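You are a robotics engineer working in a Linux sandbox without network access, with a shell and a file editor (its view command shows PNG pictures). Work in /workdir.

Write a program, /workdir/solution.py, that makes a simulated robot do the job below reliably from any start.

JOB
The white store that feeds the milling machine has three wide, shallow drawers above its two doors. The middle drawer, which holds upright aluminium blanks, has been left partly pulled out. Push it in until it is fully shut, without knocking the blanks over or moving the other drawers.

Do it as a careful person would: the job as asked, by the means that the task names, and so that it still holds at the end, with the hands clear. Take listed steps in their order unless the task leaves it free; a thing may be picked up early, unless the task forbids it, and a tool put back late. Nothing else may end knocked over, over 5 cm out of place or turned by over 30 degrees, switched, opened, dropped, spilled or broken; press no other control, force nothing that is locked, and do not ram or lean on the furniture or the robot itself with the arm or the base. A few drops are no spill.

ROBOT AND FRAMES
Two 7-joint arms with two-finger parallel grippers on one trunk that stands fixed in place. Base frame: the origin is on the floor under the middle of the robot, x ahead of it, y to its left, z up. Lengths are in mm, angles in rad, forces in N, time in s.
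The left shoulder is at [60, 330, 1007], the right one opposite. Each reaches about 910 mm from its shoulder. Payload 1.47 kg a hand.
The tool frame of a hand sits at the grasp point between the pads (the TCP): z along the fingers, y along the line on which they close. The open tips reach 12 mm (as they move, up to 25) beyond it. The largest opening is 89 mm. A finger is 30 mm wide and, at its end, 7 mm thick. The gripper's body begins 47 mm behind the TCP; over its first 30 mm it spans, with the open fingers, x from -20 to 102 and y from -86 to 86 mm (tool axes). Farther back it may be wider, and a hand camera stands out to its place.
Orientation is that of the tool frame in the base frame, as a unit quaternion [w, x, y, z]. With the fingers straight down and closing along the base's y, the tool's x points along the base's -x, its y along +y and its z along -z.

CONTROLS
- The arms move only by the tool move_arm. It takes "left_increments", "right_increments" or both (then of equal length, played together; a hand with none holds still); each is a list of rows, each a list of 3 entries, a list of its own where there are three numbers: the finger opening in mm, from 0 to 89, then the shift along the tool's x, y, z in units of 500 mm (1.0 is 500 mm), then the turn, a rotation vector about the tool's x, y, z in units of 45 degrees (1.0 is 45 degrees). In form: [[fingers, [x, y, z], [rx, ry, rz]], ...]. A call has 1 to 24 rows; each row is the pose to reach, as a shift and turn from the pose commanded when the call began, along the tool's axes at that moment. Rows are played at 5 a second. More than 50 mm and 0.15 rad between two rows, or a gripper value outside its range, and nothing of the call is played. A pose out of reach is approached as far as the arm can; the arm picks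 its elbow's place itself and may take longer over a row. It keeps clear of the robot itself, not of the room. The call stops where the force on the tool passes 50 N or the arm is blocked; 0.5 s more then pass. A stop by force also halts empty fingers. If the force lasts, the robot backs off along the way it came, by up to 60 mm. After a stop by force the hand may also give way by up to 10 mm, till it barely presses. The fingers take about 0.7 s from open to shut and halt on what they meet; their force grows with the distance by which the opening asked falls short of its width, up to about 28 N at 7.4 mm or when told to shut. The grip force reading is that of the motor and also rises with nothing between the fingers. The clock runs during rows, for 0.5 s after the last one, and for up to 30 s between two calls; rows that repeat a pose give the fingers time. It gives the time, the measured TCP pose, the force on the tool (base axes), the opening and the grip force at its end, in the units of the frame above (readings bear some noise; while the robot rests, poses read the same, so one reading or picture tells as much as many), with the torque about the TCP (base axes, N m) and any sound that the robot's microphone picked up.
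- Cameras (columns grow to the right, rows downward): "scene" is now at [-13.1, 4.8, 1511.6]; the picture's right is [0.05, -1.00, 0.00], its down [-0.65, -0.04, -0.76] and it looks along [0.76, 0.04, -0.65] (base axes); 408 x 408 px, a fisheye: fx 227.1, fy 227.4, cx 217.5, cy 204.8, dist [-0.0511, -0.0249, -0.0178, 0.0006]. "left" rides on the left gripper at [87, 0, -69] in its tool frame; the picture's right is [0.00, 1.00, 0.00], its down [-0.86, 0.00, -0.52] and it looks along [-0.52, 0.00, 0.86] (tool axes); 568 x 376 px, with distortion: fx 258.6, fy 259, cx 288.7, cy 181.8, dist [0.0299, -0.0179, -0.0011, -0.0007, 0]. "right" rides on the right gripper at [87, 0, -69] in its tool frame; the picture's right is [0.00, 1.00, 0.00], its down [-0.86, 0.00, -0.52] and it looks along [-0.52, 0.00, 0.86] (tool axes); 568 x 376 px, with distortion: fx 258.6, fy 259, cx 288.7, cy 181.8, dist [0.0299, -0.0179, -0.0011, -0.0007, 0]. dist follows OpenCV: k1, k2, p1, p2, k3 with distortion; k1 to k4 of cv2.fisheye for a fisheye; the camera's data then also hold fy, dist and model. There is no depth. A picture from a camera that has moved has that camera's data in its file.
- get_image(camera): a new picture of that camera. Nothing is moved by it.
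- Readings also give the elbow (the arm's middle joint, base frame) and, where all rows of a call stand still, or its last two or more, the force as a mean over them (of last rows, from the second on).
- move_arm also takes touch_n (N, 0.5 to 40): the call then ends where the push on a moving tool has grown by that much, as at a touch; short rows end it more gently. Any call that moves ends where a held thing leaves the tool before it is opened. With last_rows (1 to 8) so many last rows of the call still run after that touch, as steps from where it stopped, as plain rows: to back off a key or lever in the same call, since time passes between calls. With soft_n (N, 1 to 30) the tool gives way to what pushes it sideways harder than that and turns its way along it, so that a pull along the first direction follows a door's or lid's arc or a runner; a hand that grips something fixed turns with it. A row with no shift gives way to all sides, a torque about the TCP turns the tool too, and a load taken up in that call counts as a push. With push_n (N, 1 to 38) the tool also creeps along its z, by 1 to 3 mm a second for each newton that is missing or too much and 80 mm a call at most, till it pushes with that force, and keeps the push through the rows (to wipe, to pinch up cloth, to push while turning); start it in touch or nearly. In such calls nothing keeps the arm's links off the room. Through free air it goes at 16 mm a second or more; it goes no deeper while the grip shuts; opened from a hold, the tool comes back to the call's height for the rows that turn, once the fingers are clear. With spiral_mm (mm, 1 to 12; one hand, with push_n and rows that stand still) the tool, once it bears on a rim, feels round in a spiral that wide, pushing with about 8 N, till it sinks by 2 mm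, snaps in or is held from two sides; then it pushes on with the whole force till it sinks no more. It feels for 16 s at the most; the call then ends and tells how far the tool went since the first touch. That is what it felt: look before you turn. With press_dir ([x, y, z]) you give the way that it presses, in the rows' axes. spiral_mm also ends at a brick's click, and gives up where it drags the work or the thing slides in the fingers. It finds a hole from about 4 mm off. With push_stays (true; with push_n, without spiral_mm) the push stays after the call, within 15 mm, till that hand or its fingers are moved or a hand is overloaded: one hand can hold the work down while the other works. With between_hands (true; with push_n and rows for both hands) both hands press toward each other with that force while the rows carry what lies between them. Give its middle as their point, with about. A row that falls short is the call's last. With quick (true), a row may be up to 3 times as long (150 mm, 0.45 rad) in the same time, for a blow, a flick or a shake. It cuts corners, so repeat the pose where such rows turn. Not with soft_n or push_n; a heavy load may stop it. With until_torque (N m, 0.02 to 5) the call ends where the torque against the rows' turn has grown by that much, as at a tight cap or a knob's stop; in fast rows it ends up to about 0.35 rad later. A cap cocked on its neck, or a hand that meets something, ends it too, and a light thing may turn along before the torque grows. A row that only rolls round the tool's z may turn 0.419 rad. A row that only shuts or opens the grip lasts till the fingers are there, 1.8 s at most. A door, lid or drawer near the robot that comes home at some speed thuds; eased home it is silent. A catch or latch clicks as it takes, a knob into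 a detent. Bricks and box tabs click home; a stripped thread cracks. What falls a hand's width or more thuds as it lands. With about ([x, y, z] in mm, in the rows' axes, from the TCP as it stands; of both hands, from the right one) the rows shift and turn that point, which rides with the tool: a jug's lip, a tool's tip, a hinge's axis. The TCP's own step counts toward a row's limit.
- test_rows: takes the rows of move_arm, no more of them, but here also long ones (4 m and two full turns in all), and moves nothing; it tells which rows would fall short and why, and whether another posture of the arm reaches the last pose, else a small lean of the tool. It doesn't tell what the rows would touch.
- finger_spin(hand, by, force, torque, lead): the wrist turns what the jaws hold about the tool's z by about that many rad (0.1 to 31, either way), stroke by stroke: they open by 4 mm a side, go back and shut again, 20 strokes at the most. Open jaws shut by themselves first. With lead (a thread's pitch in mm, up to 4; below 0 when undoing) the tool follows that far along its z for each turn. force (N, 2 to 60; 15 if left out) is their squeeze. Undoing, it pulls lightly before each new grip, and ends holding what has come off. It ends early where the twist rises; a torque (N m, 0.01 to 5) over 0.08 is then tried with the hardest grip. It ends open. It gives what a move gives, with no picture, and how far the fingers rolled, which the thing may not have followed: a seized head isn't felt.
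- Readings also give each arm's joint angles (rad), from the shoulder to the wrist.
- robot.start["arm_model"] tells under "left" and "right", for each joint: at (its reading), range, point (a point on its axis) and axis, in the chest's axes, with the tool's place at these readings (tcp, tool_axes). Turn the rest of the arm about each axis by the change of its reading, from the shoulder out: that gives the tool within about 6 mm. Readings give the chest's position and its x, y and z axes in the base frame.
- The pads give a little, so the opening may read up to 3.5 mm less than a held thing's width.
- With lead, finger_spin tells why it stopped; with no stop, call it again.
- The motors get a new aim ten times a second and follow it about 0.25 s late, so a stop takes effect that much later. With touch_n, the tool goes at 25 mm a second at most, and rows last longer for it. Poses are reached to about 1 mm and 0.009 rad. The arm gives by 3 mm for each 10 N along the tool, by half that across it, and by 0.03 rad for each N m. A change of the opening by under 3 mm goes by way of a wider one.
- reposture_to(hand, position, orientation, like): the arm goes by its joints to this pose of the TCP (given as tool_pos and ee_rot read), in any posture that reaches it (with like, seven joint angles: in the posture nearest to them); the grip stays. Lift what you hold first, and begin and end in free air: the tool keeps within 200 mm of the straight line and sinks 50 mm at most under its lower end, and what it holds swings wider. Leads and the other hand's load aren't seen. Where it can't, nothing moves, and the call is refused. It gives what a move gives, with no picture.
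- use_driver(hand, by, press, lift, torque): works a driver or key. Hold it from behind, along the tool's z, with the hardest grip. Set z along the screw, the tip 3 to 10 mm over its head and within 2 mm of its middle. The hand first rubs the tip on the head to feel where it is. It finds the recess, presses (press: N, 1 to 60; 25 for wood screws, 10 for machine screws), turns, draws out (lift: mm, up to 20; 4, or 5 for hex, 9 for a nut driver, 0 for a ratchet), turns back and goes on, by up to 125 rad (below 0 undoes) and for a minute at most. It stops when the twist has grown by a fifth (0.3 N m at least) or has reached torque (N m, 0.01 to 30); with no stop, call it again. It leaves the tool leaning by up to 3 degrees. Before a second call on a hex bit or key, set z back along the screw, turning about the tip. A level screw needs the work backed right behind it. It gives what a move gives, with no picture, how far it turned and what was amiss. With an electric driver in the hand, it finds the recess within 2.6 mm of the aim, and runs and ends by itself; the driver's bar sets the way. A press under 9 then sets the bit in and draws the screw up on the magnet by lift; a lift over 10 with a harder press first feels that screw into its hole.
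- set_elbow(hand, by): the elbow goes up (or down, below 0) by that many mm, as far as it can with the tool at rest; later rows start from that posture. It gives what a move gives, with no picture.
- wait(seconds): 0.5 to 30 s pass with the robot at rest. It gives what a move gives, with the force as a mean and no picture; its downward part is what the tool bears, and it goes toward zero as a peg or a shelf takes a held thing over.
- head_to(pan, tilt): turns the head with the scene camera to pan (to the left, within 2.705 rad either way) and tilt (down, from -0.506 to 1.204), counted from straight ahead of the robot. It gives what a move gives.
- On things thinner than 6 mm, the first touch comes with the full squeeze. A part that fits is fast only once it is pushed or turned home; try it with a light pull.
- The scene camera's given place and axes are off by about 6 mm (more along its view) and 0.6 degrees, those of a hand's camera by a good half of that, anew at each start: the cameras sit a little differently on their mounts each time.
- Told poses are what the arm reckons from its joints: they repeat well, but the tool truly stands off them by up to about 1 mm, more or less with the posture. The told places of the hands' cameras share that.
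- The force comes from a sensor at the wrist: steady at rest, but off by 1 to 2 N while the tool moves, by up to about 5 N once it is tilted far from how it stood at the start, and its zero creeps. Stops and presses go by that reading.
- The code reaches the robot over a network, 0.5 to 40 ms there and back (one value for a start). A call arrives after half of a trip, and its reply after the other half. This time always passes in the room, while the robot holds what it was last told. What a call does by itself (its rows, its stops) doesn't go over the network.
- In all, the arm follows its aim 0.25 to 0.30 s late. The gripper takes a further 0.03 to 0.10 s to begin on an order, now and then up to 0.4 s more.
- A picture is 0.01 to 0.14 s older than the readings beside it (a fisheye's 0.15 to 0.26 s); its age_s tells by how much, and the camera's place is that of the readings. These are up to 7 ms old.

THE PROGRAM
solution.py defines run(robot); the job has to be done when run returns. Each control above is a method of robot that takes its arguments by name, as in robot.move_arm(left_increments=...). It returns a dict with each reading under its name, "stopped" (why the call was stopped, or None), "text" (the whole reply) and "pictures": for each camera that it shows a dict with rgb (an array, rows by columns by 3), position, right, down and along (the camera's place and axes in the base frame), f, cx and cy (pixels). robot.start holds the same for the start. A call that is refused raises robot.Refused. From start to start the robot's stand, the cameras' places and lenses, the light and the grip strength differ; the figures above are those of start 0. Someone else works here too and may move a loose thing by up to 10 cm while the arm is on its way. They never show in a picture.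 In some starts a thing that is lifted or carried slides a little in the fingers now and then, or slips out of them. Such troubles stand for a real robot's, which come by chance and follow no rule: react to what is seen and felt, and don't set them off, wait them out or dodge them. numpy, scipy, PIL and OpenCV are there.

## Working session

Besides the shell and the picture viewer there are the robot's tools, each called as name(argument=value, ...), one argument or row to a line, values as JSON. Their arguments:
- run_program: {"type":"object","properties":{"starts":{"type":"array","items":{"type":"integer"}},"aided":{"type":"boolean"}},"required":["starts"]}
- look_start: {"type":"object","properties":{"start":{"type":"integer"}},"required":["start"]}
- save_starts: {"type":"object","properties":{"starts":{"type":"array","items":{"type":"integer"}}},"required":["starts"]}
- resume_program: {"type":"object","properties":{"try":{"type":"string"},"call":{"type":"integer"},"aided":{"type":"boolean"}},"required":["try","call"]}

Start 0 reads:
time_s: 0.0
left_tool_pos: [434.0, 329.5, 1229.5]
left_ee_rot: [0.0, 0.0, 1.0, 0.0]
left_ft_force: [0.0, 0.0, 0.0]
left_moment: [0.0, 0.0, 0.0]
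left_width: 88.9
left_finger_force: 0.1
left_joint angles: [1.787, -0.75, -0.894, 1.424, -0.677, 2.128, -2.494]
left_elbow: [138.0, 492.9, 1244.0]
right_tool_pos: [327.2, -330.1, 1229.2]
right_ee_rot: [0.0, 0.0, 1.0, 0.0]
right_ft_force: [0.0, 0.0, 0.0]
right_moment: [0.0, 0.0, 0.0]
right_width: 88.9
right_finger_force: 0.0
right_joint angles: [-0.899, -0.653, 0.445, 1.738, 0.291, 1.991, 2.726]
right_elbow: [-10.2, -205.9, 1268.2]
chest position: [-0.1, -0.1, 1006.9]
chest axes: [[1.0, 0.0, 0.0], [0.0, 1.0, 0.0], [0.0, 0.0, 1.0]]
head pan, tilt: [0.054, 0.709]
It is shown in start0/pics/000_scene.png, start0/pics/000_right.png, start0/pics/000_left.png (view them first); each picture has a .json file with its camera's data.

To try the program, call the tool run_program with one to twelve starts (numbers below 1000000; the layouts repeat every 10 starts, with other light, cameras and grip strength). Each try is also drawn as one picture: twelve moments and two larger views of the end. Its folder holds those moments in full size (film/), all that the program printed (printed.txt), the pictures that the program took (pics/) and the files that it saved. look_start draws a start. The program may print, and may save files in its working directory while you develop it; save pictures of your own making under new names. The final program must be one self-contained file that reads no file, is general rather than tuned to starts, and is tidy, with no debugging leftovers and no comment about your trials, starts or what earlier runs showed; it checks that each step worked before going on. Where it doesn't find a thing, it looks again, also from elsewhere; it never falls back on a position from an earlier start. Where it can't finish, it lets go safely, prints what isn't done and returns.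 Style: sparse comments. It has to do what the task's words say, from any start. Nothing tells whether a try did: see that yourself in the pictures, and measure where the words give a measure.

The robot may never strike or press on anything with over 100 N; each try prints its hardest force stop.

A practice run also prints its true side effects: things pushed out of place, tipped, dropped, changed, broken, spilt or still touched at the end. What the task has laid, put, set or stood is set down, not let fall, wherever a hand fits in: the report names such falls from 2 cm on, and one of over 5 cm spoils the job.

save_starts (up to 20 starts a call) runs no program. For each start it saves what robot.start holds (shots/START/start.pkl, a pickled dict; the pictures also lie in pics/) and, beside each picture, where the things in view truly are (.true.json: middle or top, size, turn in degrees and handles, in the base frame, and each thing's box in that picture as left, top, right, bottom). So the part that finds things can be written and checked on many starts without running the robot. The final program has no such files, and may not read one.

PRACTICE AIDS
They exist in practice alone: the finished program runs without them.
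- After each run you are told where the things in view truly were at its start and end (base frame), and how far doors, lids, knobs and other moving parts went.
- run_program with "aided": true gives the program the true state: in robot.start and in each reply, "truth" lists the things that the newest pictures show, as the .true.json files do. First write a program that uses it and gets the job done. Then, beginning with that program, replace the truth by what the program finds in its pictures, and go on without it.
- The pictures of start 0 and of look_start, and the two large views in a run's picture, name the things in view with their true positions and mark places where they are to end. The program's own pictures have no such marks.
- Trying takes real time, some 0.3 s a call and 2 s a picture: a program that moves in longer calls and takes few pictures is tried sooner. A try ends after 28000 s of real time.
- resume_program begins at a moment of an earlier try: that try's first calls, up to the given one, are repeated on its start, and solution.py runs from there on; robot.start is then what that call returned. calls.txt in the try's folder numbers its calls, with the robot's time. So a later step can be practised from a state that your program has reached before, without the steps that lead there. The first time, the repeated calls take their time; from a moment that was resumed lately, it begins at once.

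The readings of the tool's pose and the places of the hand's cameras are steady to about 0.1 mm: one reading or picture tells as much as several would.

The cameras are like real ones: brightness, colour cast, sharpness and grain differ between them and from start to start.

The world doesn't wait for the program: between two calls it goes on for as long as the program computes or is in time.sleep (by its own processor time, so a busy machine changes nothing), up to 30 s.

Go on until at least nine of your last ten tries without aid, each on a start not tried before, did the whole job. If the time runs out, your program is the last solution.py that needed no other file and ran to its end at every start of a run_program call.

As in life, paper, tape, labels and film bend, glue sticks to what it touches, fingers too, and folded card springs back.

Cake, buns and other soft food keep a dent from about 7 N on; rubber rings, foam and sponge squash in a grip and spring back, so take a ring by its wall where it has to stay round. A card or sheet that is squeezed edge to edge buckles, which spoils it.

```bash
cd /workdir; ls -laR . | head -50; cat start0/pics/*.json
```

```text
.:
total 16
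drwxr-xr-x  4 agent agent 4096 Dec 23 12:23 .
drwxr-xr-x 22 root  root  4096 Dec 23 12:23 ..
drwxr-xr-x  2 agent agent 4096 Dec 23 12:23 pics
drwxr-xr-x  3 agent agent 4096 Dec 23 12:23 start0

./pics:
total 8
drwxr-xr-x 2 agent agent 4096 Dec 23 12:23 .
drwxr-xr-x 4 agent agent 4096 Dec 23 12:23 ..

./start0:
total 12
drwxr-xr-x 3 agent agent 4096 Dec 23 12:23 .
drwxr-xr-x 4 agent agent 4096 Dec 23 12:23 ..
drwxr-xr-x 2 agent agent 4096 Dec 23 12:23 pics

./start0/pics:
total 680
drwxr-xr-x 2 agent agent   4096 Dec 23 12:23 .
drwxr-xr-x 3 agent agent   4096 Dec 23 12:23 ..
-rw-r--r-- 1 agent agent    273 Jan  1  1970 000_left.json
-rw-r--r-- 1 agent agent 244384 Jan  1  1970 000_left.png
-rw-r--r-- 1 agent agent    275 Jan  1  1970 000_right.json
-rw-r--r-- 1 agent agent 214654 Jan  1  1970 000_right.png
-rw-r--r-- 1 agent agent    270 Jan  1  1970 000_scene.json
-rw-r--r-- 1 agent agent 212866 Jan  1  1970 000_scene.png
{"position": [346.8, 329.2, 1298.4], "right": [-0.0003, 1.0, 0.0022], "down": [0.8555, -0.0009, 0.5177], "along": [0.5177, 0.002, -0.8555], "f": 258.6, "cx": 288.7, "cy": 181.8, "fy": 259.0, "dist": [0.0299, -0.0179, -0.0011, -0.0007, 0], "model": "radial", "age_s": 0.028}{"position": [240.5, -330.7, 1297.4], "right": [-0.0002, 1.0, 0.0025], "down": [0.8555, -0.0012, 0.5178], "along": [0.5178, 0.0022, -0.8555], "f": 258.6, "cx": 288.7, "cy": 181.8, "fy": 259.0, "dist": [0.0299, -0.0179, -0.0011, -0.0007, 0], "model": "radial", "age_s": 0.046}{"position": [-13.1, 4.8, 1511.6], "right": [0.0542, -0.9985, 0.0], "down": [-0.6501, -0.0353, -0.7591], "along": [0.758, 0.0411, -0.651], "f": 227.1, "cx": 217.5, "cy": 204.8, "fy": 227.4, "dist": [-0.0511, -0.0249, -0.0178, 0.0006], "model": "fisheye", "age_s": 0.187}
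```

View /workdir/start0/pics/000_scene.png

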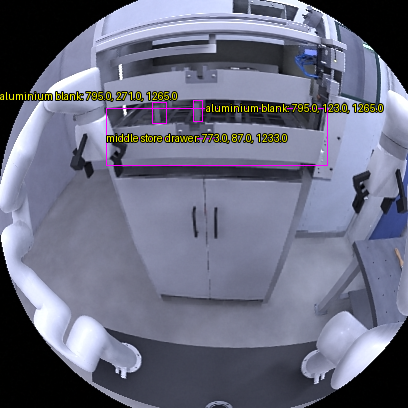

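View /workdir/start0/pics/000_right.png

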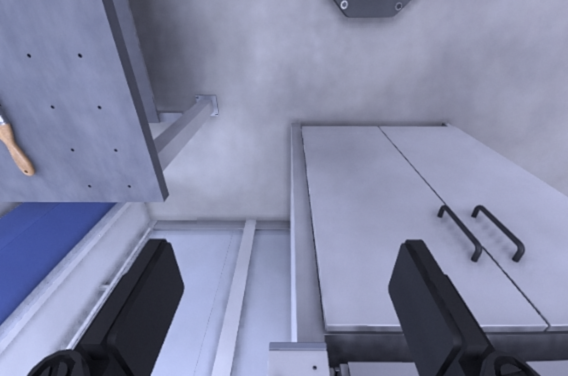

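View /workdir/start0/pics/000_left.png

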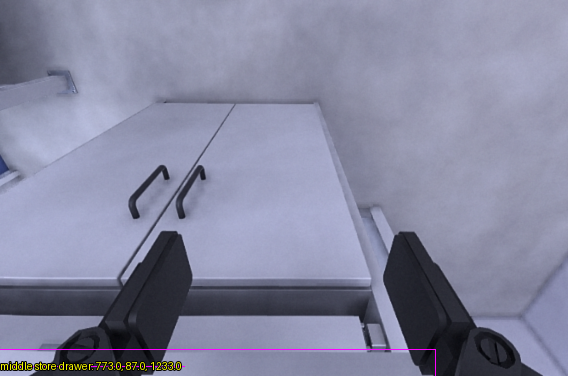

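save_starts(
  starts=[0,1,2,3,4,5,6,7,8,9,10,11,12,13,14,15,16,17,18,19],
)

```text
shots/0: start.pkl, pics/000_scene.true.json, pics/000_right.true.json, pics/000_left.true.json
shots/1: start.pkl, pics/000_scene.true.json, pics/000_right.true.json, pics/000_left.true.json
shots/2: start.pkl, pics/000_scene.true.json, pics/000_right.true.json, pics/000_left.true.json
shots/3: start.pkl, pics/000_scene.true.json, pics/000_right.true.json, pics/000_left.true.json
shots/4: start.pkl, pics/000_scene.true.json, pics/000_right.true.json, pics/000_left.true.json
shots/5: start.pkl, pics/000_scene.true.json, pics/000_right.true.json, pics/000_left.true.json
shots/6: start.pkl, pics/000_scene.true.json, pics/000_right.true.json, pics/000_left.true.json
shots/7: start.pkl, pics/000_scene.true.json, pics/000_right.true.json, pics/000_left.true.json
shots/8: start.pkl, pics/000_scene.true.json, pics/000_right.true.json, pics/000_left.true.json
shots/9: start.pkl, pics/000_scene.true.json, pics/000_right.true.json, pics/000_left.true.json
shots/10: start.pkl, pics/000_scene.true.json, pics/000_right.true.json, pics/000_left.true.json
shots/11: start.pkl, pics/000_scene.true.json, pics/000_right.true.json, pics/000_left.true.json
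shots/12: start.pkl, pics/000_scene.true.json, pics/000_right.true.json, pics/000_left.true.json
shots/13: start.pkl, pics/000_scene.true.json, pics/000_right.true.json, pics/000_left.true.json
shots/14: start.pkl, pics/000_scene.true.json, pics/000_right.true.json, pics/000_left.true.json
shots/15: start.pkl, pics/000_scene.true.json, pics/000_right.true.json, pics/000_left.true.json
shots/16: start.pkl, pics/000_scene.true.json, pics/000_right.true.json, pics/000_left.true.json
shots/17: start.pkl, pics/000_scene.true.json, pics/000_right.true.json, pics/000_left.true.json
shots/18: start.pkl, pics/000_scene.true.json, pics/000_right.true.json, pics/000_left.true.json
shots/19: start.pkl, pics/000_scene.true.json, pics/000_right.true.json, pics/000_left.true.json
```

look_start(
  start=1,
)

```text
time_s: 0.0
left_tool_pos: [433.9, 329.7, 1229.4]
left_ee_rot: [0.0, 0.0, 1.0, 0.0]
left_ft_force: [0.0, 0.0, 0.0]
left_moment: [0.0, 0.0, 0.0]
left_width: 88.7
left_finger_force: 0.0
left_joint angles: [1.787, -0.75, -0.894, 1.426, -0.677, 2.128, -2.494]
left_elbow: [138.0, 493.1, 1244.0]
right_tool_pos: [326.8, -330.4, 1229.4]
right_ee_rot: [0.0, 0.001, 1.0, 0.0]
right_ft_force: [0.0, 0.0, 0.0]
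right_moment: [0.0, 0.0, 0.0]
right_width: 88.7
right_finger_force: 0.1
right_joint angles: [-0.899, -0.654, 0.445, 1.738, 0.29, 1.991, 2.726]
right_elbow: [-10.0, -206.1, 1268.0]
chest position: [-0.0, -0.0, 1007.0]
chest axes: [[1.0, 0.0, 0.0], [0.0, 1.0, 0.0], [0.0, 0.0, 1.0]]
head pan, tilt: [0.311, 0.749]
pictures: runs/002_start1/pics/000_scene.png, runs/002_start1/pics/000_right.png, runs/002_start1/pics/000_left.png
```

```bash
cd /workdir; cat shots/0/pics/000_scene.true.json; echo; python3 -c "
import pickle,json
for i in range(20):
    s=pickle.load(open(f'shots/{i}/start.pkl','rb'))
    if i==0:
        for k,v in s.items():
            if k=='pictures':
                print({c:{a:(b if a!='rgb' else b.shape) for a,b in p.items()} for c,p in v.items()})
            else: print(k,repr(v))
    t=json.load(open(f'shots/{i}/pics/000_scene.true.json'))
    print(i,t if i<3 else '', s['left_tool_pos'],s['right_tool_pos'])
"
python3 -c "
from PIL import Image
W=Image.new('RGB',(408*4,408*3))
for i in range(12):
    W.paste(Image.open(f'/workdir/shots/{i}/pics/000_scene.png'),(408*(i%4),408*(i//4)))
W.save('/tmp/m.png')
"
```

```text
{"time_s": 0.0, "things": [{"name": "middle store drawer", "centre": [773.0, 87.0, 1233.0], "handles": [[510.0, -29.0, 1305.0]], "moves": "slides", "axis": [-1.0, 0.0, 0.0], "now": 160.0, "shut_open": [0.0, 540.0], "box": [106, 108, 327, 165]}, {"name": "aluminium blank", "centre": [795.0, 271.0, 1265.0], "size": [52.0, 20.0, 72.0], "yaw": -180.0, "tilt": 0, "foot_top_z": [1229.0, 1301.0], "box": [152, 102, 166, 123]}, {"name": "aluminium blank", "centre": [795.0, 123.0, 1265.0], "size": [52.0, 20.0, 72.0], "yaw": -179.0, "tilt": 0, "foot_top_z": [1229.0, 1301.0], "box": [193, 100, 202, 121]}]}
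stopped None
text 'time_s: 0.0\nleft_tool_pos: [434.0, 329.5, 1229.5]\nleft_ee_rot: [0.0, 0.0, 1.0, 0.0]\nleft_ft_force: [0.0, 0.0, 0.0]\nleft_moment: [0.0, 0.0, 0.0]\nleft_width: 88.9\nleft_finger_force: 0.1\nleft_joint angles: [1.787, -0.75, -0.894, 1.424, -0.677, 2.128, -2.494]\nleft_elbow: [138.0, 492.9, 1244.0]\nright_tool_pos: [327.2, -330.1, 1229.2]\nright_ee_rot: [0.0, 0.0, 1.0, 0.0]\nright_ft_force: [0.0, 0.0, 0.0]\nright_moment: [0.0, 0.0, 0.0]\nright_width: 88.9\nright_finger_force: 0.0\nright_joint angles: [-0.899, -0.653, 0.445, 1.738, 0.291, 1.991, 2.726]\nright_elbow: [-10.2, -205.9, 1268.2]\nchest position: [-0.1, -0.1, 1006.9]\nchest axes: [[1.0, 0.0, 0.0], [0.0, 1.0, 0.0], [0.0, 0.0, 1.0]]\nhead pan, tilt: [0.054, 0.709]'
time_s 0.0
left_tool_pos [434.0, 329.5, 1229.5]
left_ee_rot [0.0, 0.0, 1.0, 0.0]
left_ft_force [0.0, 0.0, 0.0]
left_moment [0.0, 0.0, 0.0]
left_width 88.9
left_finger_force 0.1
left_joint angles [1.787, -0.75, -0.894, 1.424, -0.677, 2.128, -2.494]
left_elbow [138.0, 492.9, 1244.0]
right_tool_pos [327.2, -330.1, 1229.2]
right_ee_rot [0.0, 0.0, 1.0, 0.0]
right_ft_force [0.0, 0.0, 0.0]
right_moment [0.0, 0.0, 0.0]
right_width 88.9
right_finger_force 0.0
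right_joint angles [-0.899, -0.653, 0.445, 1.738, 0.291, 1.991, 2.726]
right_elbow [-10.2, -205.9, 1268.2]
chest position [-0.1, -0.1, 1006.9]
chest axes [[1.0, 0.0, 0.0], [0.0, 1.0, 0.0], [0.0, 0.0, 1.0]]
head pan, tilt [0.054, 0.709]
{'scene': {'position': array([ -13.1,    4.8, 1511.6]), 'right': array([ 0.0542, -0.9985,  0.    ]), 'down': array([-0.6501, -0.0353, -0.7591]), 'along': array([ 0.758 ,  0.0411, -0.651 ]), 'f': 227.1, 'cx': 217.5, 'cy': 204.8, 'fy': 227.4, 'dist': array([-0.0511, -0.0249, -0.0178,  0.0006]), 'model': 'fisheye', 'age_s': 0.187, 'rgb': (408, 408, 3)}, 'right': {'position': array([ 240.5, -330.7, 1297.4]), 'right': array([-2.0e-04,  1.0e+00,  2.5e-03]), 'down': array([ 0.8555, -0.0012,  0.5178]), 'along': array([ 0.5178,  0.0022, -0.8555]), 'f': 258.6, 'cx': 288.7, 'cy': 181.8, 'fy': 259.0, 'dist': array([ 0.0299, -0.0179, -0.0011, -0.0007,  0.    ]), 'model': 'radial', 'age_s': 0.046, 'rgb': (376, 568, 3)}, 'left': {'position': array([ 346.8,  329.2, 1298.4]), 'right': array([-3.0e-04,  1.0e+00,  2.2e-03]), 'down': array([ 0.8555, -0.0009,  0.5177]), 'along': array([ 0.5177,  0.002 , -0.8555]), 'f': 258.6, 'cx': 288.7, 'cy': 181.8, 'fy': 259.0, 'dist': array([ 0.0299, -0.0179, -0.0011, -0.0007,  0.    ]), 'model': 'radial', 'age_s': 0.028, 'rgb': (376, 568, 3)}}
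arm_model {'left': {'at': [1.78687, -0.74962, -0.89361, 1.42506, -0.67649, 2.12773, -2.49442], 'range': [[-3.05433, 3.05433], [-2.02458, 2.05949], [-3.05433, 3.05433], [-0.05236, 3.15905], [-3.05433, 3.05433], [-1.65806, 3.10669], [-3.05433, 3.05433]], 'point': [[60.0, 330.0, 0.0], [60.0, 330.0, 0.0], [102.8, 525.0, 214.4], [137.6, 492.7, 236.9], [373.2, 375.4, 469.3], [373.2, 375.4, 469.3], [433.9, 329.6, 372.3]], 'axis': [[0.0, 0.0, -1.0], [0.9768, -0.2144, 0.0], [-0.1461, -0.6656, -0.7319], [0.7343, 0.4228, -0.531], [-0.6771, 0.5118, -0.5288], [0.6028, 0.7979, 0.0004], [-0.0004, -0.0003, 1.0]], 'slides': [False, False, False, False, False, False, False], 'tcp': [434.0, 329.6, 222.5], 'tool_axes': [[-1.0, -0.0002, -0.0004], [-0.0002, 1.0, 0.0003], [0.0004, 0.0003, -1.0]]}, 'right': {'at': [-0.8985, -0.65345, 0.44506, 1.73922, 0.2913, 1.99072, 2.7269], 'range': [[-3.05433, 3.05433], [-2.02458, 2.05949], [-3.05433, 3.05433], [-0.05236, 3.15905], [-3.05433, 3.05433], [-1.65806, 3.10669], [-3.05433, 3.05433]], 'point': [[60.0, -330.0, 0.0], [60.0, -330.0, 0.0], [-50.9, -190.6, 232.6], [-9.8, -206.0, 261.5], [257.6, -299.6, 468.9], [257.6, -299.6, 468.9], [327.2, -330.2, 372.0]], 'axis': [[0.0, 0.0, 1.0], [0.7824, 0.6228, 0.0], [-0.3786, 0.4756, 0.794], [0.4933, 0.8296, -0.2617], [0.8355, -0.3682, 0.4079], [0.403, 0.9152, 0.0006], [0.0004, 0.0005, -1.0]], 'slides': [False, False, False, False, False, False, False], 'tcp': [327.2, -330.1, 222.2], 'tool_axes': [[-1.0, 0.0001, -0.0004], [0.0001, 1.0, 0.0005], [0.0004, 0.0005, -1.0]]}}
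0 {'time_s': 0.0, 'things': [{'name': 'middle store drawer', 'centre': [773.0, 87.0, 1233.0], 'handles': [[510.0, -29.0, 1305.0]], 'moves': 'slides', 'axis': [-1.0, 0.0, 0.0], 'now': 160.0, 'shut_open': [0.0, 540.0], 'box': [106, 108, 327, 165]}, {'name': 'aluminium blank', 'centre': [795.0, 271.0, 1265.0], 'size': [52.0, 20.0, 72.0], 'yaw': -180.0, 'tilt': 0, 'foot_top_z': [1229.0, 1301.0], 'box': [152, 102, 166, 123]}, {'name': 'aluminium blank', 'centre': [795.0, 123.0, 1265.0], 'size': [52.0, 20.0, 72.0], 'yaw': -179.0, 'tilt': 0, 'foot_top_z': [1229.0, 1301.0], 'box': [193, 100, 202, 121]}]} [434.0, 329.5, 1229.5] [327.2, -330.1, 1229.2]
1 {'time_s': 0.0, 'things': [{'name': 'middle store drawer', 'centre': [823.0, 87.0, 1233.0], 'handles': [[560.0, -29.0, 1305.0]], 'moves': 'slides', 'axis': [-1.0, 0.0, 0.0], 'now': 160.0, 'shut_open': [0.0, 540.0], 'box': [169, 89, 375, 171]}, {'name': 'aluminium blank', 'centre': [845.0, 271.0, 1265.0], 'size': [52.0, 20.0, 72.0], 'yaw': -180.0, 'tilt': 0, 'foot_top_z': [1229.0, 1301.0], 'box': [220, 89, 228, 108]}]} [433.9, 329.7, 1229.4] [326.8, -330.4, 1229.4]
2 {'time_s': 0.0, 'things': [{'name': 'middle store drawer', 'centre': [823.0, 37.0, 1233.0], 'handles': [[560.0, -79.0, 1305.0]], 'moves': 'slides', 'axis': [-1.0, 0.0, 0.0], 'now': 160.0, 'shut_open': [0.0, 540.0], 'box': [68, 185, 284, 253]}, {'name': 'aluminium blank', 'centre': [845.0, 221.0, 1265.0], 'size': [52.0, 20.0, 72.0], 'yaw': -180.0, 'tilt': 0, 'foot_top_z': [1229.0, 1301.0], 'box': [124, 191, 134, 212]}]} [433.7, 330.0, 1229.5] [327.2, -330.2, 1229.3]
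3  [326.6, 329.6, 1229.8] [326.9, -330.3, 1229.4]
4  [326.8, 329.9, 1229.6] [326.8, -330.2, 1229.7]
5  [433.8, 329.6, 1229.8] [327.6, -330.3, 1229.7]
6  [327.2, 330.0, 1229.4] [326.6, -329.6, 1229.9]
7  [327.2, 330.3, 1229.6] [327.0, -330.4, 1229.3]
8  [433.7, 330.0, 1229.6] [327.1, -329.7, 1229.4]
9  [327.2, 330.4, 1229.6] [327.3, -330.5, 1229.6]
10  [433.9, 329.8, 1229.6] [327.1, -329.7, 1229.2]
11  [433.6, 330.3, 1229.3] [327.6, -330.1, 1229.5]
12  [433.7, 329.9, 1229.6] [327.1, -330.1, 1229.3]
13  [433.9, 330.1, 1229.7] [327.1, -330.1, 1229.1]
14  [327.2, 331.0, 1229.4] [327.0, -329.8, 1229.7]
15  [327.0, 330.2, 1229.5] [327.0, -330.1, 1229.4]
16  [433.9, 329.8, 1229.1] [326.9, -330.1, 1229.0]
17  [326.9, 330.5, 1229.6] [327.1, -330.2, 1229.5]
18  [433.7, 329.9, 1230.1] [327.0, -330.1, 1229.6]
19  [434.3, 330.2, 1229.7] [327.1, -330.1, 1229.2]
```

View /tmp/m.png

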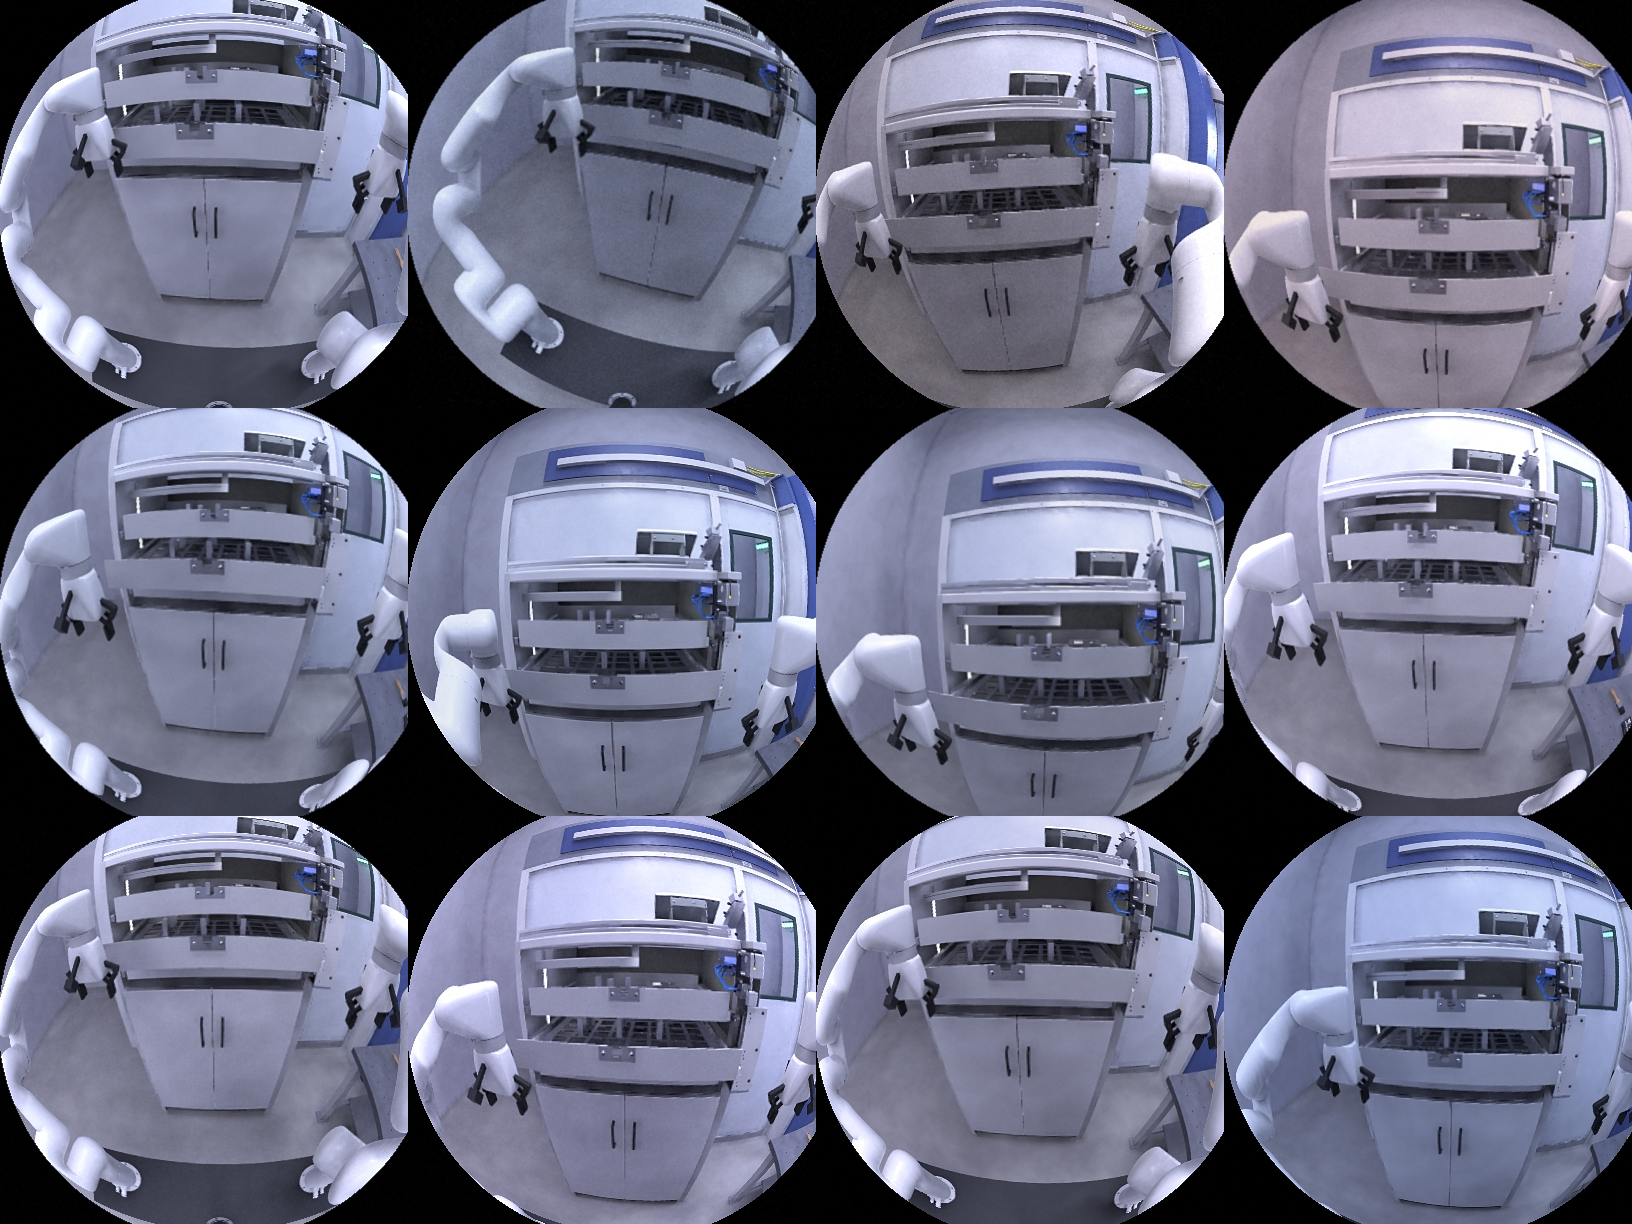

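```bash
cd /workdir; python3 -c "
import pickle,json
for i in range(20):
    s=pickle.load(open(f'shots/{i}/start.pkl','rb'))
    t=json.load(open(f'shots/{i}/pics/000_scene.true.json'))
    print(i,s['head pan, tilt'],s['chest position'],s['pictures']['scene']['position'],s['pictures']['scene']['f'])
    for th in t['things']:
        print('    ',{k:v for k,v in th.items() if k not in ('moves','shut_open','box','foot_top_z')})
"
python3 -c "
from PIL import Image
W=Image.new('RGB',(1400,1400))
W.paste(Image.open('/workdir/shots/3/pics/000_scene.png').crop((80,160,360,340)).resize((1400,900),Image.BICUBIC),(0,0))
W.paste(Image.open('/workdir/shots/7/pics/000_scene.png').crop((80,110,360,230)).resize((1400,600),Image.BICUBIC),(0,800))
W.save('/tmp/m.png')
"
```

```text
0 [0.054, 0.709] [-0.1, -0.1, 1006.9] [ -13.1    4.8 1511.6] 227.1
     {'name': 'middle store drawer', 'centre': [773.0, 87.0, 1233.0], 'handles': [[510.0, -29.0, 1305.0]], 'axis': [-1.0, 0.0, 0.0], 'now': 160.0}
     {'name': 'aluminium blank', 'centre': [795.0, 271.0, 1265.0], 'size': [52.0, 20.0, 72.0], 'yaw': -180.0, 'tilt': 0}
     {'name': 'aluminium blank', 'centre': [795.0, 123.0, 1265.0], 'size': [52.0, 20.0, 72.0], 'yaw': -179.0, 'tilt': 0}
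1 [0.311, 0.749] [-0.0, -0.0, 1007.0] [ -18.9   26.8 1508.1] 227.1
     {'name': 'middle store drawer', 'centre': [823.0, 87.0, 1233.0], 'handles': [[560.0, -29.0, 1305.0]], 'axis': [-1.0, 0.0, 0.0], 'now': 160.0}
     {'name': 'aluminium blank', 'centre': [845.0, 271.0, 1265.0], 'size': [52.0, 20.0, 72.0], 'yaw': -180.0, 'tilt': 0}
2 [-0.154, 0.36] [0.2, 0.1, 1006.9] [  -4.6  -15.1 1544.6] 227.1
     {'name': 'middle store drawer', 'centre': [823.0, 37.0, 1233.0], 'handles': [[560.0, -79.0, 1305.0]], 'axis': [-1.0, 0.0, 0.0], 'now': 160.0}
     {'name': 'aluminium blank', 'centre': [845.0, 221.0, 1265.0], 'size': [52.0, 20.0, 72.0], 'yaw': -180.0, 'tilt': 0}
3 [0.07, 0.122] [0.1, -0.0, 1007.1] [  -4.1    6.8 1568.1] 227.1
     {'name': 'middle store drawer', 'centre': [773.0, 87.0, 1233.0], 'handles': [[510.0, -29.0, 1305.0]], 'axis': [-1.0, 0.0, 0.0], 'now': 160.0}
4 [0.096, 0.571] [0.0, 0.1, 1006.9] [  -8.3    9.  1524.2] 227.1
     {'name': 'middle store drawer', 'centre': [823.0, 87.0, 1233.0], 'handles': [[560.0, -29.0, 1305.0]], 'axis': [-1.0, 0.0, 0.0], 'now': 160.0}
5 [-0.002, 0.147] [0.0, 0.0, 1007.1] [-3.5000e+00 -1.0000e-01  1.5657e+03] 227.1
     {'name': 'middle store drawer', 'centre': [823.0, 37.0, 1233.0], 'handles': [[560.0, -79.0, 1305.0]], 'axis': [-1.0, 0.0, 0.0], 'now': 160.0}
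     {'name': 'aluminium blank', 'centre': [845.0, 221.0, 1265.0], 'size': [52.0, 20.0, 72.0], 'yaw': -180.0, 'tilt': 0}
6 [0.173, 0.024] [0.0, -0.2, 1006.8] [  -7.    16.5 1577.7] 227.1
     {'name': 'middle store drawer', 'centre': [773.0, 87.0, 1233.0], 'handles': [[510.0, -29.0, 1305.0]], 'axis': [-1.0, 0.0, 0.0], 'now': 160.0}
7 [0.037, 0.499] [0.0, -0.1, 1006.9] [  -5.9    3.4 1531.1] 227.1
     {'name': 'middle store drawer', 'centre': [823.0, 87.0, 1233.0], 'handles': [[560.0, -29.0, 1305.0]], 'axis': [-1.0, 0.0, 0.0], 'now': 160.0}
8 [0.021, 0.709] [0.0, 0.1, 1006.9] [ -13.     1.9 1511.6] 227.1
     {'name': 'middle store drawer', 'centre': [823.0, 37.0, 1233.0], 'handles': [[560.0, -79.0, 1305.0]], 'axis': [-1.0, 0.0, 0.0], 'now': 160.0}
     {'name': 'aluminium blank', 'centre': [845.0, 221.0, 1265.0], 'size': [52.0, 20.0, 72.0], 'yaw': -180.0, 'tilt': 0}
9 [0.108, 0.3] [-0.1, -0.0, 1007.1] [  -3.6   10.8 1550.5] 227.1
     {'name': 'middle store drawer', 'centre': [773.0, 87.0, 1233.0], 'handles': [[510.0, -29.0, 1305.0]], 'axis': [-1.0, 0.0, 0.0], 'now': 160.0}
10 [0.047, 0.611] [0.0, -0.0, 1007.0] [  -9.2    4.3 1520.5] 227.1
     {'name': 'middle store drawer', 'centre': [773.0, 87.0, 1233.0], 'handles': [[510.0, -29.0, 1305.0]], 'axis': [-1.0, 0.0, 0.0], 'now': 160.0}
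     {'name': 'aluminium blank', 'centre': [795.0, 271.0, 1265.0], 'size': [52.0, 20.0, 72.0], 'yaw': -180.0, 'tilt': 0}
     {'name': 'aluminium blank', 'centre': [795.0, 123.0, 1265.0], 'size': [52.0, 20.0, 72.0], 'yaw': -179.0, 'tilt': 0}
11 [0.148, 0.257] [-0.0, 0.0, 1007.0] [  -4.    14.7 1554.9] 227.1
     {'name': 'middle store drawer', 'centre': [823.0, 87.0, 1233.0], 'handles': [[560.0, -29.0, 1305.0]], 'axis': [-1.0, 0.0, 0.0], 'now': 160.0}
     {'name': 'aluminium blank', 'centre': [845.0, 271.0, 1265.0], 'size': [52.0, 20.0, 72.0], 'yaw': -180.0, 'tilt': 0}
12 [-0.089, 0.059] [-0.1, 0.1, 1007.1] [  -5.2   -8.7 1574.3] 227.1
     {'name': 'middle store drawer', 'centre': [823.0, 37.0, 1233.0], 'handles': [[560.0, -79.0, 1305.0]], 'axis': [-1.0, 0.0, 0.0], 'now': 160.0}
     {'name': 'aluminium blank', 'centre': [845.0, 221.0, 1265.0], 'size': [52.0, 20.0, 72.0], 'yaw': -180.0, 'tilt': 0}
13 [0.152, 0.464] [-0.2, -0.0, 1006.9] [  -6.2   14.7 1534.4] 227.1
     {'name': 'middle store drawer', 'centre': [773.0, 87.0, 1233.0], 'handles': [[510.0, -29.0, 1305.0]], 'axis': [-1.0, 0.0, 0.0], 'now': 160.0}
     {'name': 'aluminium blank', 'centre': [795.0, 271.0, 1265.0], 'size': [52.0, 20.0, 72.0], 'yaw': -180.0, 'tilt': 0}
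     {'name': 'aluminium blank', 'centre': [795.0, 123.0, 1265.0], 'size': [52.0, 20.0, 72.0], 'yaw': -179.0, 'tilt': 0}
14 [0.113, 0.511] [0.1, 0.0, 1007.0] [  -6.7   10.8 1529.9] 227.1
     {'name': 'middle store drawer', 'centre': [823.0, 87.0, 1233.0], 'handles': [[560.0, -29.0, 1305.0]], 'axis': [-1.0, 0.0, 0.0], 'now': 160.0}
15 [-0.044, 0.335] [0.0, 0.0, 1007.0] [  -3.4   -4.4 1547.1] 227.1
     {'name': 'middle store drawer', 'centre': [823.0, 37.0, 1233.0], 'handles': [[560.0, -79.0, 1305.0]], 'axis': [-1.0, 0.0, 0.0], 'now': 160.0}
16 [0.049, 0.354] [-0.0, 0.0, 1007.0] [  -3.5    4.7 1545.2] 227.1
     {'name': 'middle store drawer', 'centre': [773.0, 87.0, 1233.0], 'handles': [[510.0, -29.0, 1305.0]], 'axis': [-1.0, 0.0, 0.0], 'now': 160.0}
     {'name': 'aluminium blank', 'centre': [795.0, 271.0, 1265.0], 'size': [52.0, 20.0, 72.0], 'yaw': -180.0, 'tilt': 0}
     {'name': 'aluminium blank', 'centre': [795.0, 123.0, 1265.0], 'size': [52.0, 20.0, 72.0], 'yaw': -179.0, 'tilt': 0}
17 [0.157, 0.155] [0.1, -0.1, 1007.1] [  -4.6   15.4 1564.9] 227.1
     {'name': 'middle store drawer', 'centre': [823.0, 87.0, 1233.0], 'handles': [[560.0, -29.0, 1305.0]], 'axis': [-1.0, 0.0, 0.0], 'now': 160.0}
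18 [-0.182, 0.211] [0.1, 0.1, 1007.1] [  -4.7  -17.9 1559.3] 227.1
     {'name': 'middle store drawer', 'centre': [823.0, 37.0, 1233.0], 'handles': [[560.0, -79.0, 1305.0]], 'axis': [-1.0, 0.0, 0.0], 'now': 160.0}
     {'name': 'aluminium blank', 'centre': [845.0, 221.0, 1265.0], 'size': [52.0, 20.0, 72.0], 'yaw': -180.0, 'tilt': 0}
19 [0.291, 0.19] [0.1, 0.1, 1006.9] [  -7.3   28.4 1561.5] 227.1
     {'name': 'middle store drawer', 'centre': [773.0, 87.0, 1233.0], 'handles': [[510.0, -29.0, 1305.0]], 'axis': [-1.0, 0.0, 0.0], 'now': 160.0}
     {'name': 'aluminium blank', 'centre': [795.0, 271.0, 1265.0], 'size': [52.0, 20.0, 72.0], 'yaw': -180.0, 'tilt': 0}
     {'name': 'aluminium blank', 'centre': [795.0, 123.0, 1265.0], 'size': [52.0, 20.0, 72.0], 'yaw': -179.0, 'tilt': 0}
```

View /tmp/m.png

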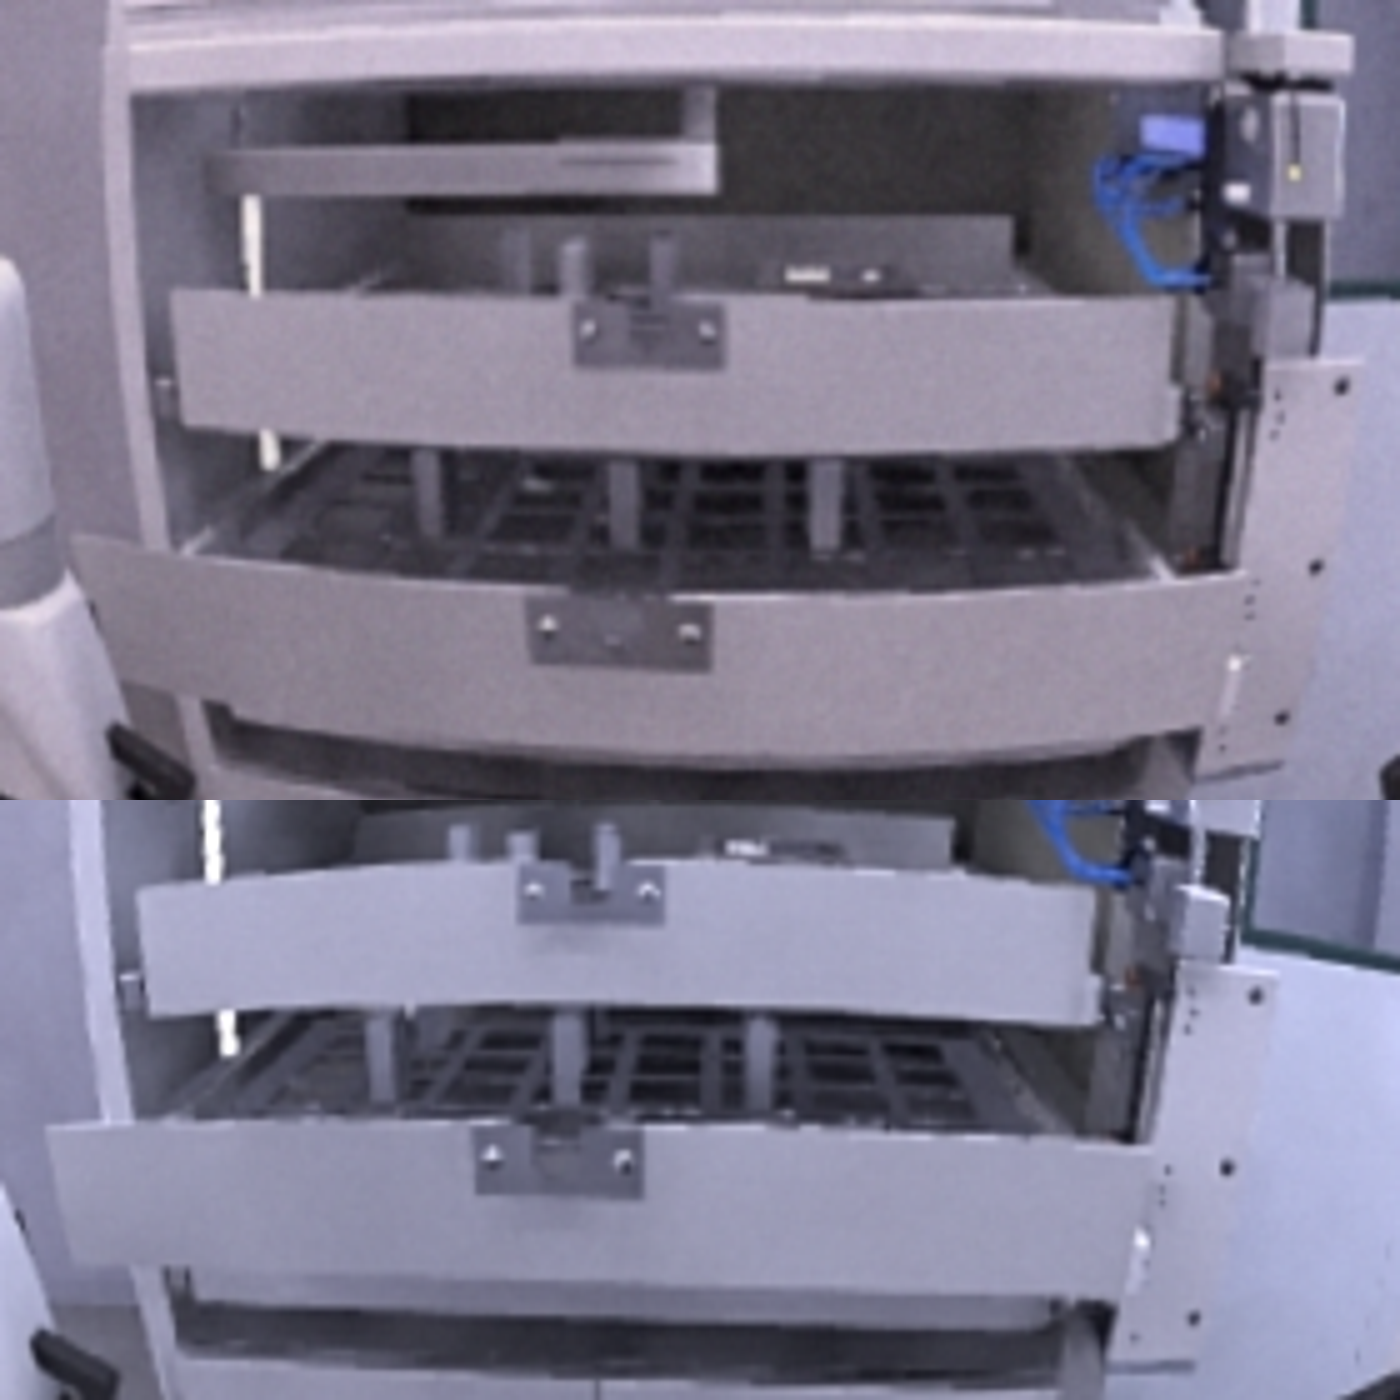

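```bash
cd /workdir; cat > solution.py <<'EOF'
import numpy as np, pickle
from scipy.spatial.transform import Rotation as Rot

def pose(r,h):
    q=r[h+'_ee_rot']; return np.array(r[h+'_tool_pos']), Rot.from_quat([q[1],q[2],q[3],q[0]])
def rows(r,h,p1,R1,w,step=35,ast=0.12):
    p,R=pose(r,h)
    d=R.inv().apply(np.array(p1)-p); rv=(R.inv()*R1).as_rotvec()
    n=max(1,int(np.ceil(max(np.linalg.norm(d)/step,np.linalg.norm(rv)/ast))))
    return [[w,(d*k/n/500).tolist(),(rv*k/n/(np.pi/4)).tolist()] for k in range(1,n+1)]
def show(t,r,h='left'):
    print(t,r['time_s'],r['stopped'],r[h+'_tool_pos'],r[h+'_ee_rot'],r[h+'_ft_force'],r[h+'_joint angles'],r[h+'_elbow'],list(r.get('pictures',{})))
def run(robot):
    r=robot.start
    FWD=Rot.from_matrix(np.array([[0,0,-1],[0,1,0],[1,0,0]]).T)
    UP=Rot.from_matrix(np.array([[0,0,1],[0,-1,0],[1,0,0]]).T)
    for h,s in (('left',1),('right',-1)):
        for R in (FWD,UP):
            for p in ([380,s*150,1260],[380,s*250,1260],[330,s*330,1260]):
                t=robot.test_rows(**{h+'_increments':rows(r,h,p,R,89,60,0.2)})
                print(h,p,R.as_quat().round(2),t['text'])
    r=robot.head_to(pan=0.1,tilt=0.4); print(r['text']); show('head',r)
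    r=robot.move_arm(left_increments=rows(r,'left',[380,200,1260],FWD,89)); show('fwd',r); print(r['text'])
    r=robot.move_arm(left_increments=rows(r,'left',[380,87,1260],FWD,89)); show('fwd',r)
    for c in ('left','scene'): g=robot.get_image(camera=c); print(g['text'])
EOF
```

```text
(no output)
```

run_program(
  starts=[0],
  aided=true,
)

```text
start 0: the program ran to its end; ended at 7 s after 17 calls; force stops 0; side effects: none; picture: runs/003_start0/film.png
truly, at the start (base frame, mm): middle store drawer middle [773.0, 87.0, 1233.0], slid to 160.0 (shut 0.0, open 540.0); aluminium blank middle [795.0, 271.0, 1265.0], turned -180.0 degrees; aluminium blank middle [795.0, 123.0, 1265.0], turned -179.0 degrees
truly, at the end (base frame, mm): middle store drawer middle [773.0, 87.0, 1233.0], slid to 160.0 (shut 0.0, open 540.0); aluminium blank middle [795.0, 123.0, 1265.0], turned -179.0 degrees; aluminium blank middle [795.0, -25.0, 1265.0], turned -178.0 degrees
truly, parts that move: middle store drawer slides from 0 (shut) to 540 (open) mm: 160 at the start, 160 to 160 on the way, 160 at the end
71 0.  ] every row is in reach
left [330, 330, 1260] [0.71 0.   0.71 0.  ] every row is in reach
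right [380, -150, 1260] [0.   0.71 0.   0.71] every row is in reach
right [380, -250, 1260] [0.   0.71 0.   0.71] every row is in reach
right [330, -330, 1260] [0.   0.71 0.   0.71] every row is in reach
right [380, -150, 1260] [0.71 0.   0.71 0.  ] every row is in reach
right [380, -250, 1260] [0.71 0.   0.71 0.  ] every row is in reach
right [330, -330, 1260] [0.71 0.   0.71 0.  ] every row is in reach
time_s: 1.6
left_tool_pos: [434.0, 329.5, 1229.5]
left_ee_rot: [0.0, 0.0, 1.0, 0.0]
left_ft_force: [-0.2, -0.1, 0.1]
left_moment: [0.01, -0.02, 0.0]
left_width: 88.9
left_finger_force: 0.0
left_joint angles: [1.787, -0.75, -0.894, 1.424, -0.677, 2.128, -2.494]
left_elbow: [138.0, 492.9, 1244.0]
right_tool_pos: [327.2, -330.1, 1229.2]
right_ee_rot: [0.0, 0.0, 1.0, 0.0]
right_ft_force: [-0.2, 0.1, 0.1]
right_moment: [-0.02, -0.03, 0.0]
right_width: 88.9
right_finger_force: 0.0
right_joint angles: [-0.899, -0.653, 0.445, 1.738, 0.291, 1.991, 2.726]
right_elbow: [-10.2, -205.9, 1268.2]
chest position: [-0.1, -0.1, 1006.9]
chest axes: [[1.0, 0.0, 0.0], [0.0, 1.0, 0.0], [0.0, 0.0, 1.0]]
head pan, tilt: [0.101, 0.398]
head 1.6 None [434.0, 329.5, 1229.5] [0.0, 0.0, 1.0, 0.0] [-0.2, -0.1, 0.1] [1.787, -0.75, -0.894, 1.424, -0.677, 2.128, -2.494] [138.0, 492.9, 1244.0] []
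fwd 5.0 None [380.1, 200.2, 1259.8] [0.707, 0.0, 0.708, 0.0] [-0.5, 0.3, -0.5] [1.408, -1.267, -0.244, 2.724, -1.777, 1.311, -1.677] [29.9, 592.9, 1143.0] []
time_s: 5.0
left_tool_pos: [380.1, 200.2, 1259.8]
left_ee_rot: [0.707, 0.0, 0.708, 0.0]
left_ft_force: [-0.5, 0.3, -0.5]
left_moment: [-0.01, -0.07, -0.01]
left_width: 88.9
left_finger_force: 0.2
left_joint angles: [1.408, -1.267, -0.244, 2.724, -1.777, 1.311, -1.677]
left_elbow: [29.9, 592.9, 1143.0]
right_tool_pos: [327.2, -330.1, 1229.2]
right_ee_rot: [0.0, 0.0, 1.0, 0.0]
right_ft_force: [0.0, 0.1, 0.1]
right_moment: [-0.02, -0.01, 0.0]
right_width: 88.9
right_finger_force: 0.0
right_joint angles: [-0.899, -0.653, 0.445, 1.738, 0.291, 1.991, 2.726]
right_elbow: [-10.2, -205.9, 1268.2]
left joints allow a turn about the tool's z of: [1.396, -5.585]
chest position: [-0.1, -0.1, 1006.9]
chest axes: [[1.0, 0.0, 0.0], [0.0, 1.0, 0.0], [0.0, 0.0, 1.0]]
head pan, tilt: [0.101, 0.398]
fwd 6.4 None [379.9, 86.4, 1260.0] [0.706, 0.0, 0.708, 0.001] [-0.2, -0.1, -0.3] [1.517, -0.796, -0.202, 2.51, -1.74, 1.401, -1.417] [61.1, 504.0, 1249.1] []
taken
taken
```

```bash
cd /workdir; ls -R runs/003_start0; cat runs/003_start0/calls.txt; head -8 runs/003_start0/printed.txt
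```

```text
runs/003_start0:
calls.txt
film
film.png
pics
printed.txt
solution.py

runs/003_start0/film:
00_0s.png
01_0s.png
02_5s.png
03_5s.png
04_5s.png
05_5s.png
06_6s.png
07_6s.png
08_6s.png
09_6s.png
10_7s.png
11_7s.png

runs/003_start0/pics:
000_left.json
000_left.png
000_right.json
000_right.png
000_scene.json
000_scene.png
017_left.json
017_left.png
018_scene.json
018_scene.png
1 0.0 s test_rows
2 0.1 s test_rows
3 0.1 s test_rows
4 0.1 s test_rows
5 0.2 s test_rows
6 0.2 s test_rows
7 0.2 s test_rows
8 0.3 s test_rows
9 0.3 s test_rows
10 0.3 s test_rows
11 0.4 s test_rows
12 0.4 s test_rows
13 1.6 s head_to
14 5.0 s move_arm
15 6.4 s move_arm
16 6.5 s get_image
17 6.5 s get_image
left [380, 150, 1260] [0.   0.71 0.   0.71] every row is in reach
left [380, 250, 1260] [0.   0.71 0.   0.71] every row is in reach
left [330, 330, 1260] [0.   0.71 0.   0.71] every row is in reach
left [380, 150, 1260] [0.71 0.   0.71 0.  ] every row is in reach
left [380, 250, 1260] [0.71 0.   0.71 0.  ] every row is in reach
left [330, 330, 1260] [0.71 0.   0.71 0.  ] every row is in reach
right [380, -150, 1260] [0.   0.71 0.   0.71] every row is in reach
right [380, -250, 1260] [0.   0.71 0.   0.71] every row is in reach
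```

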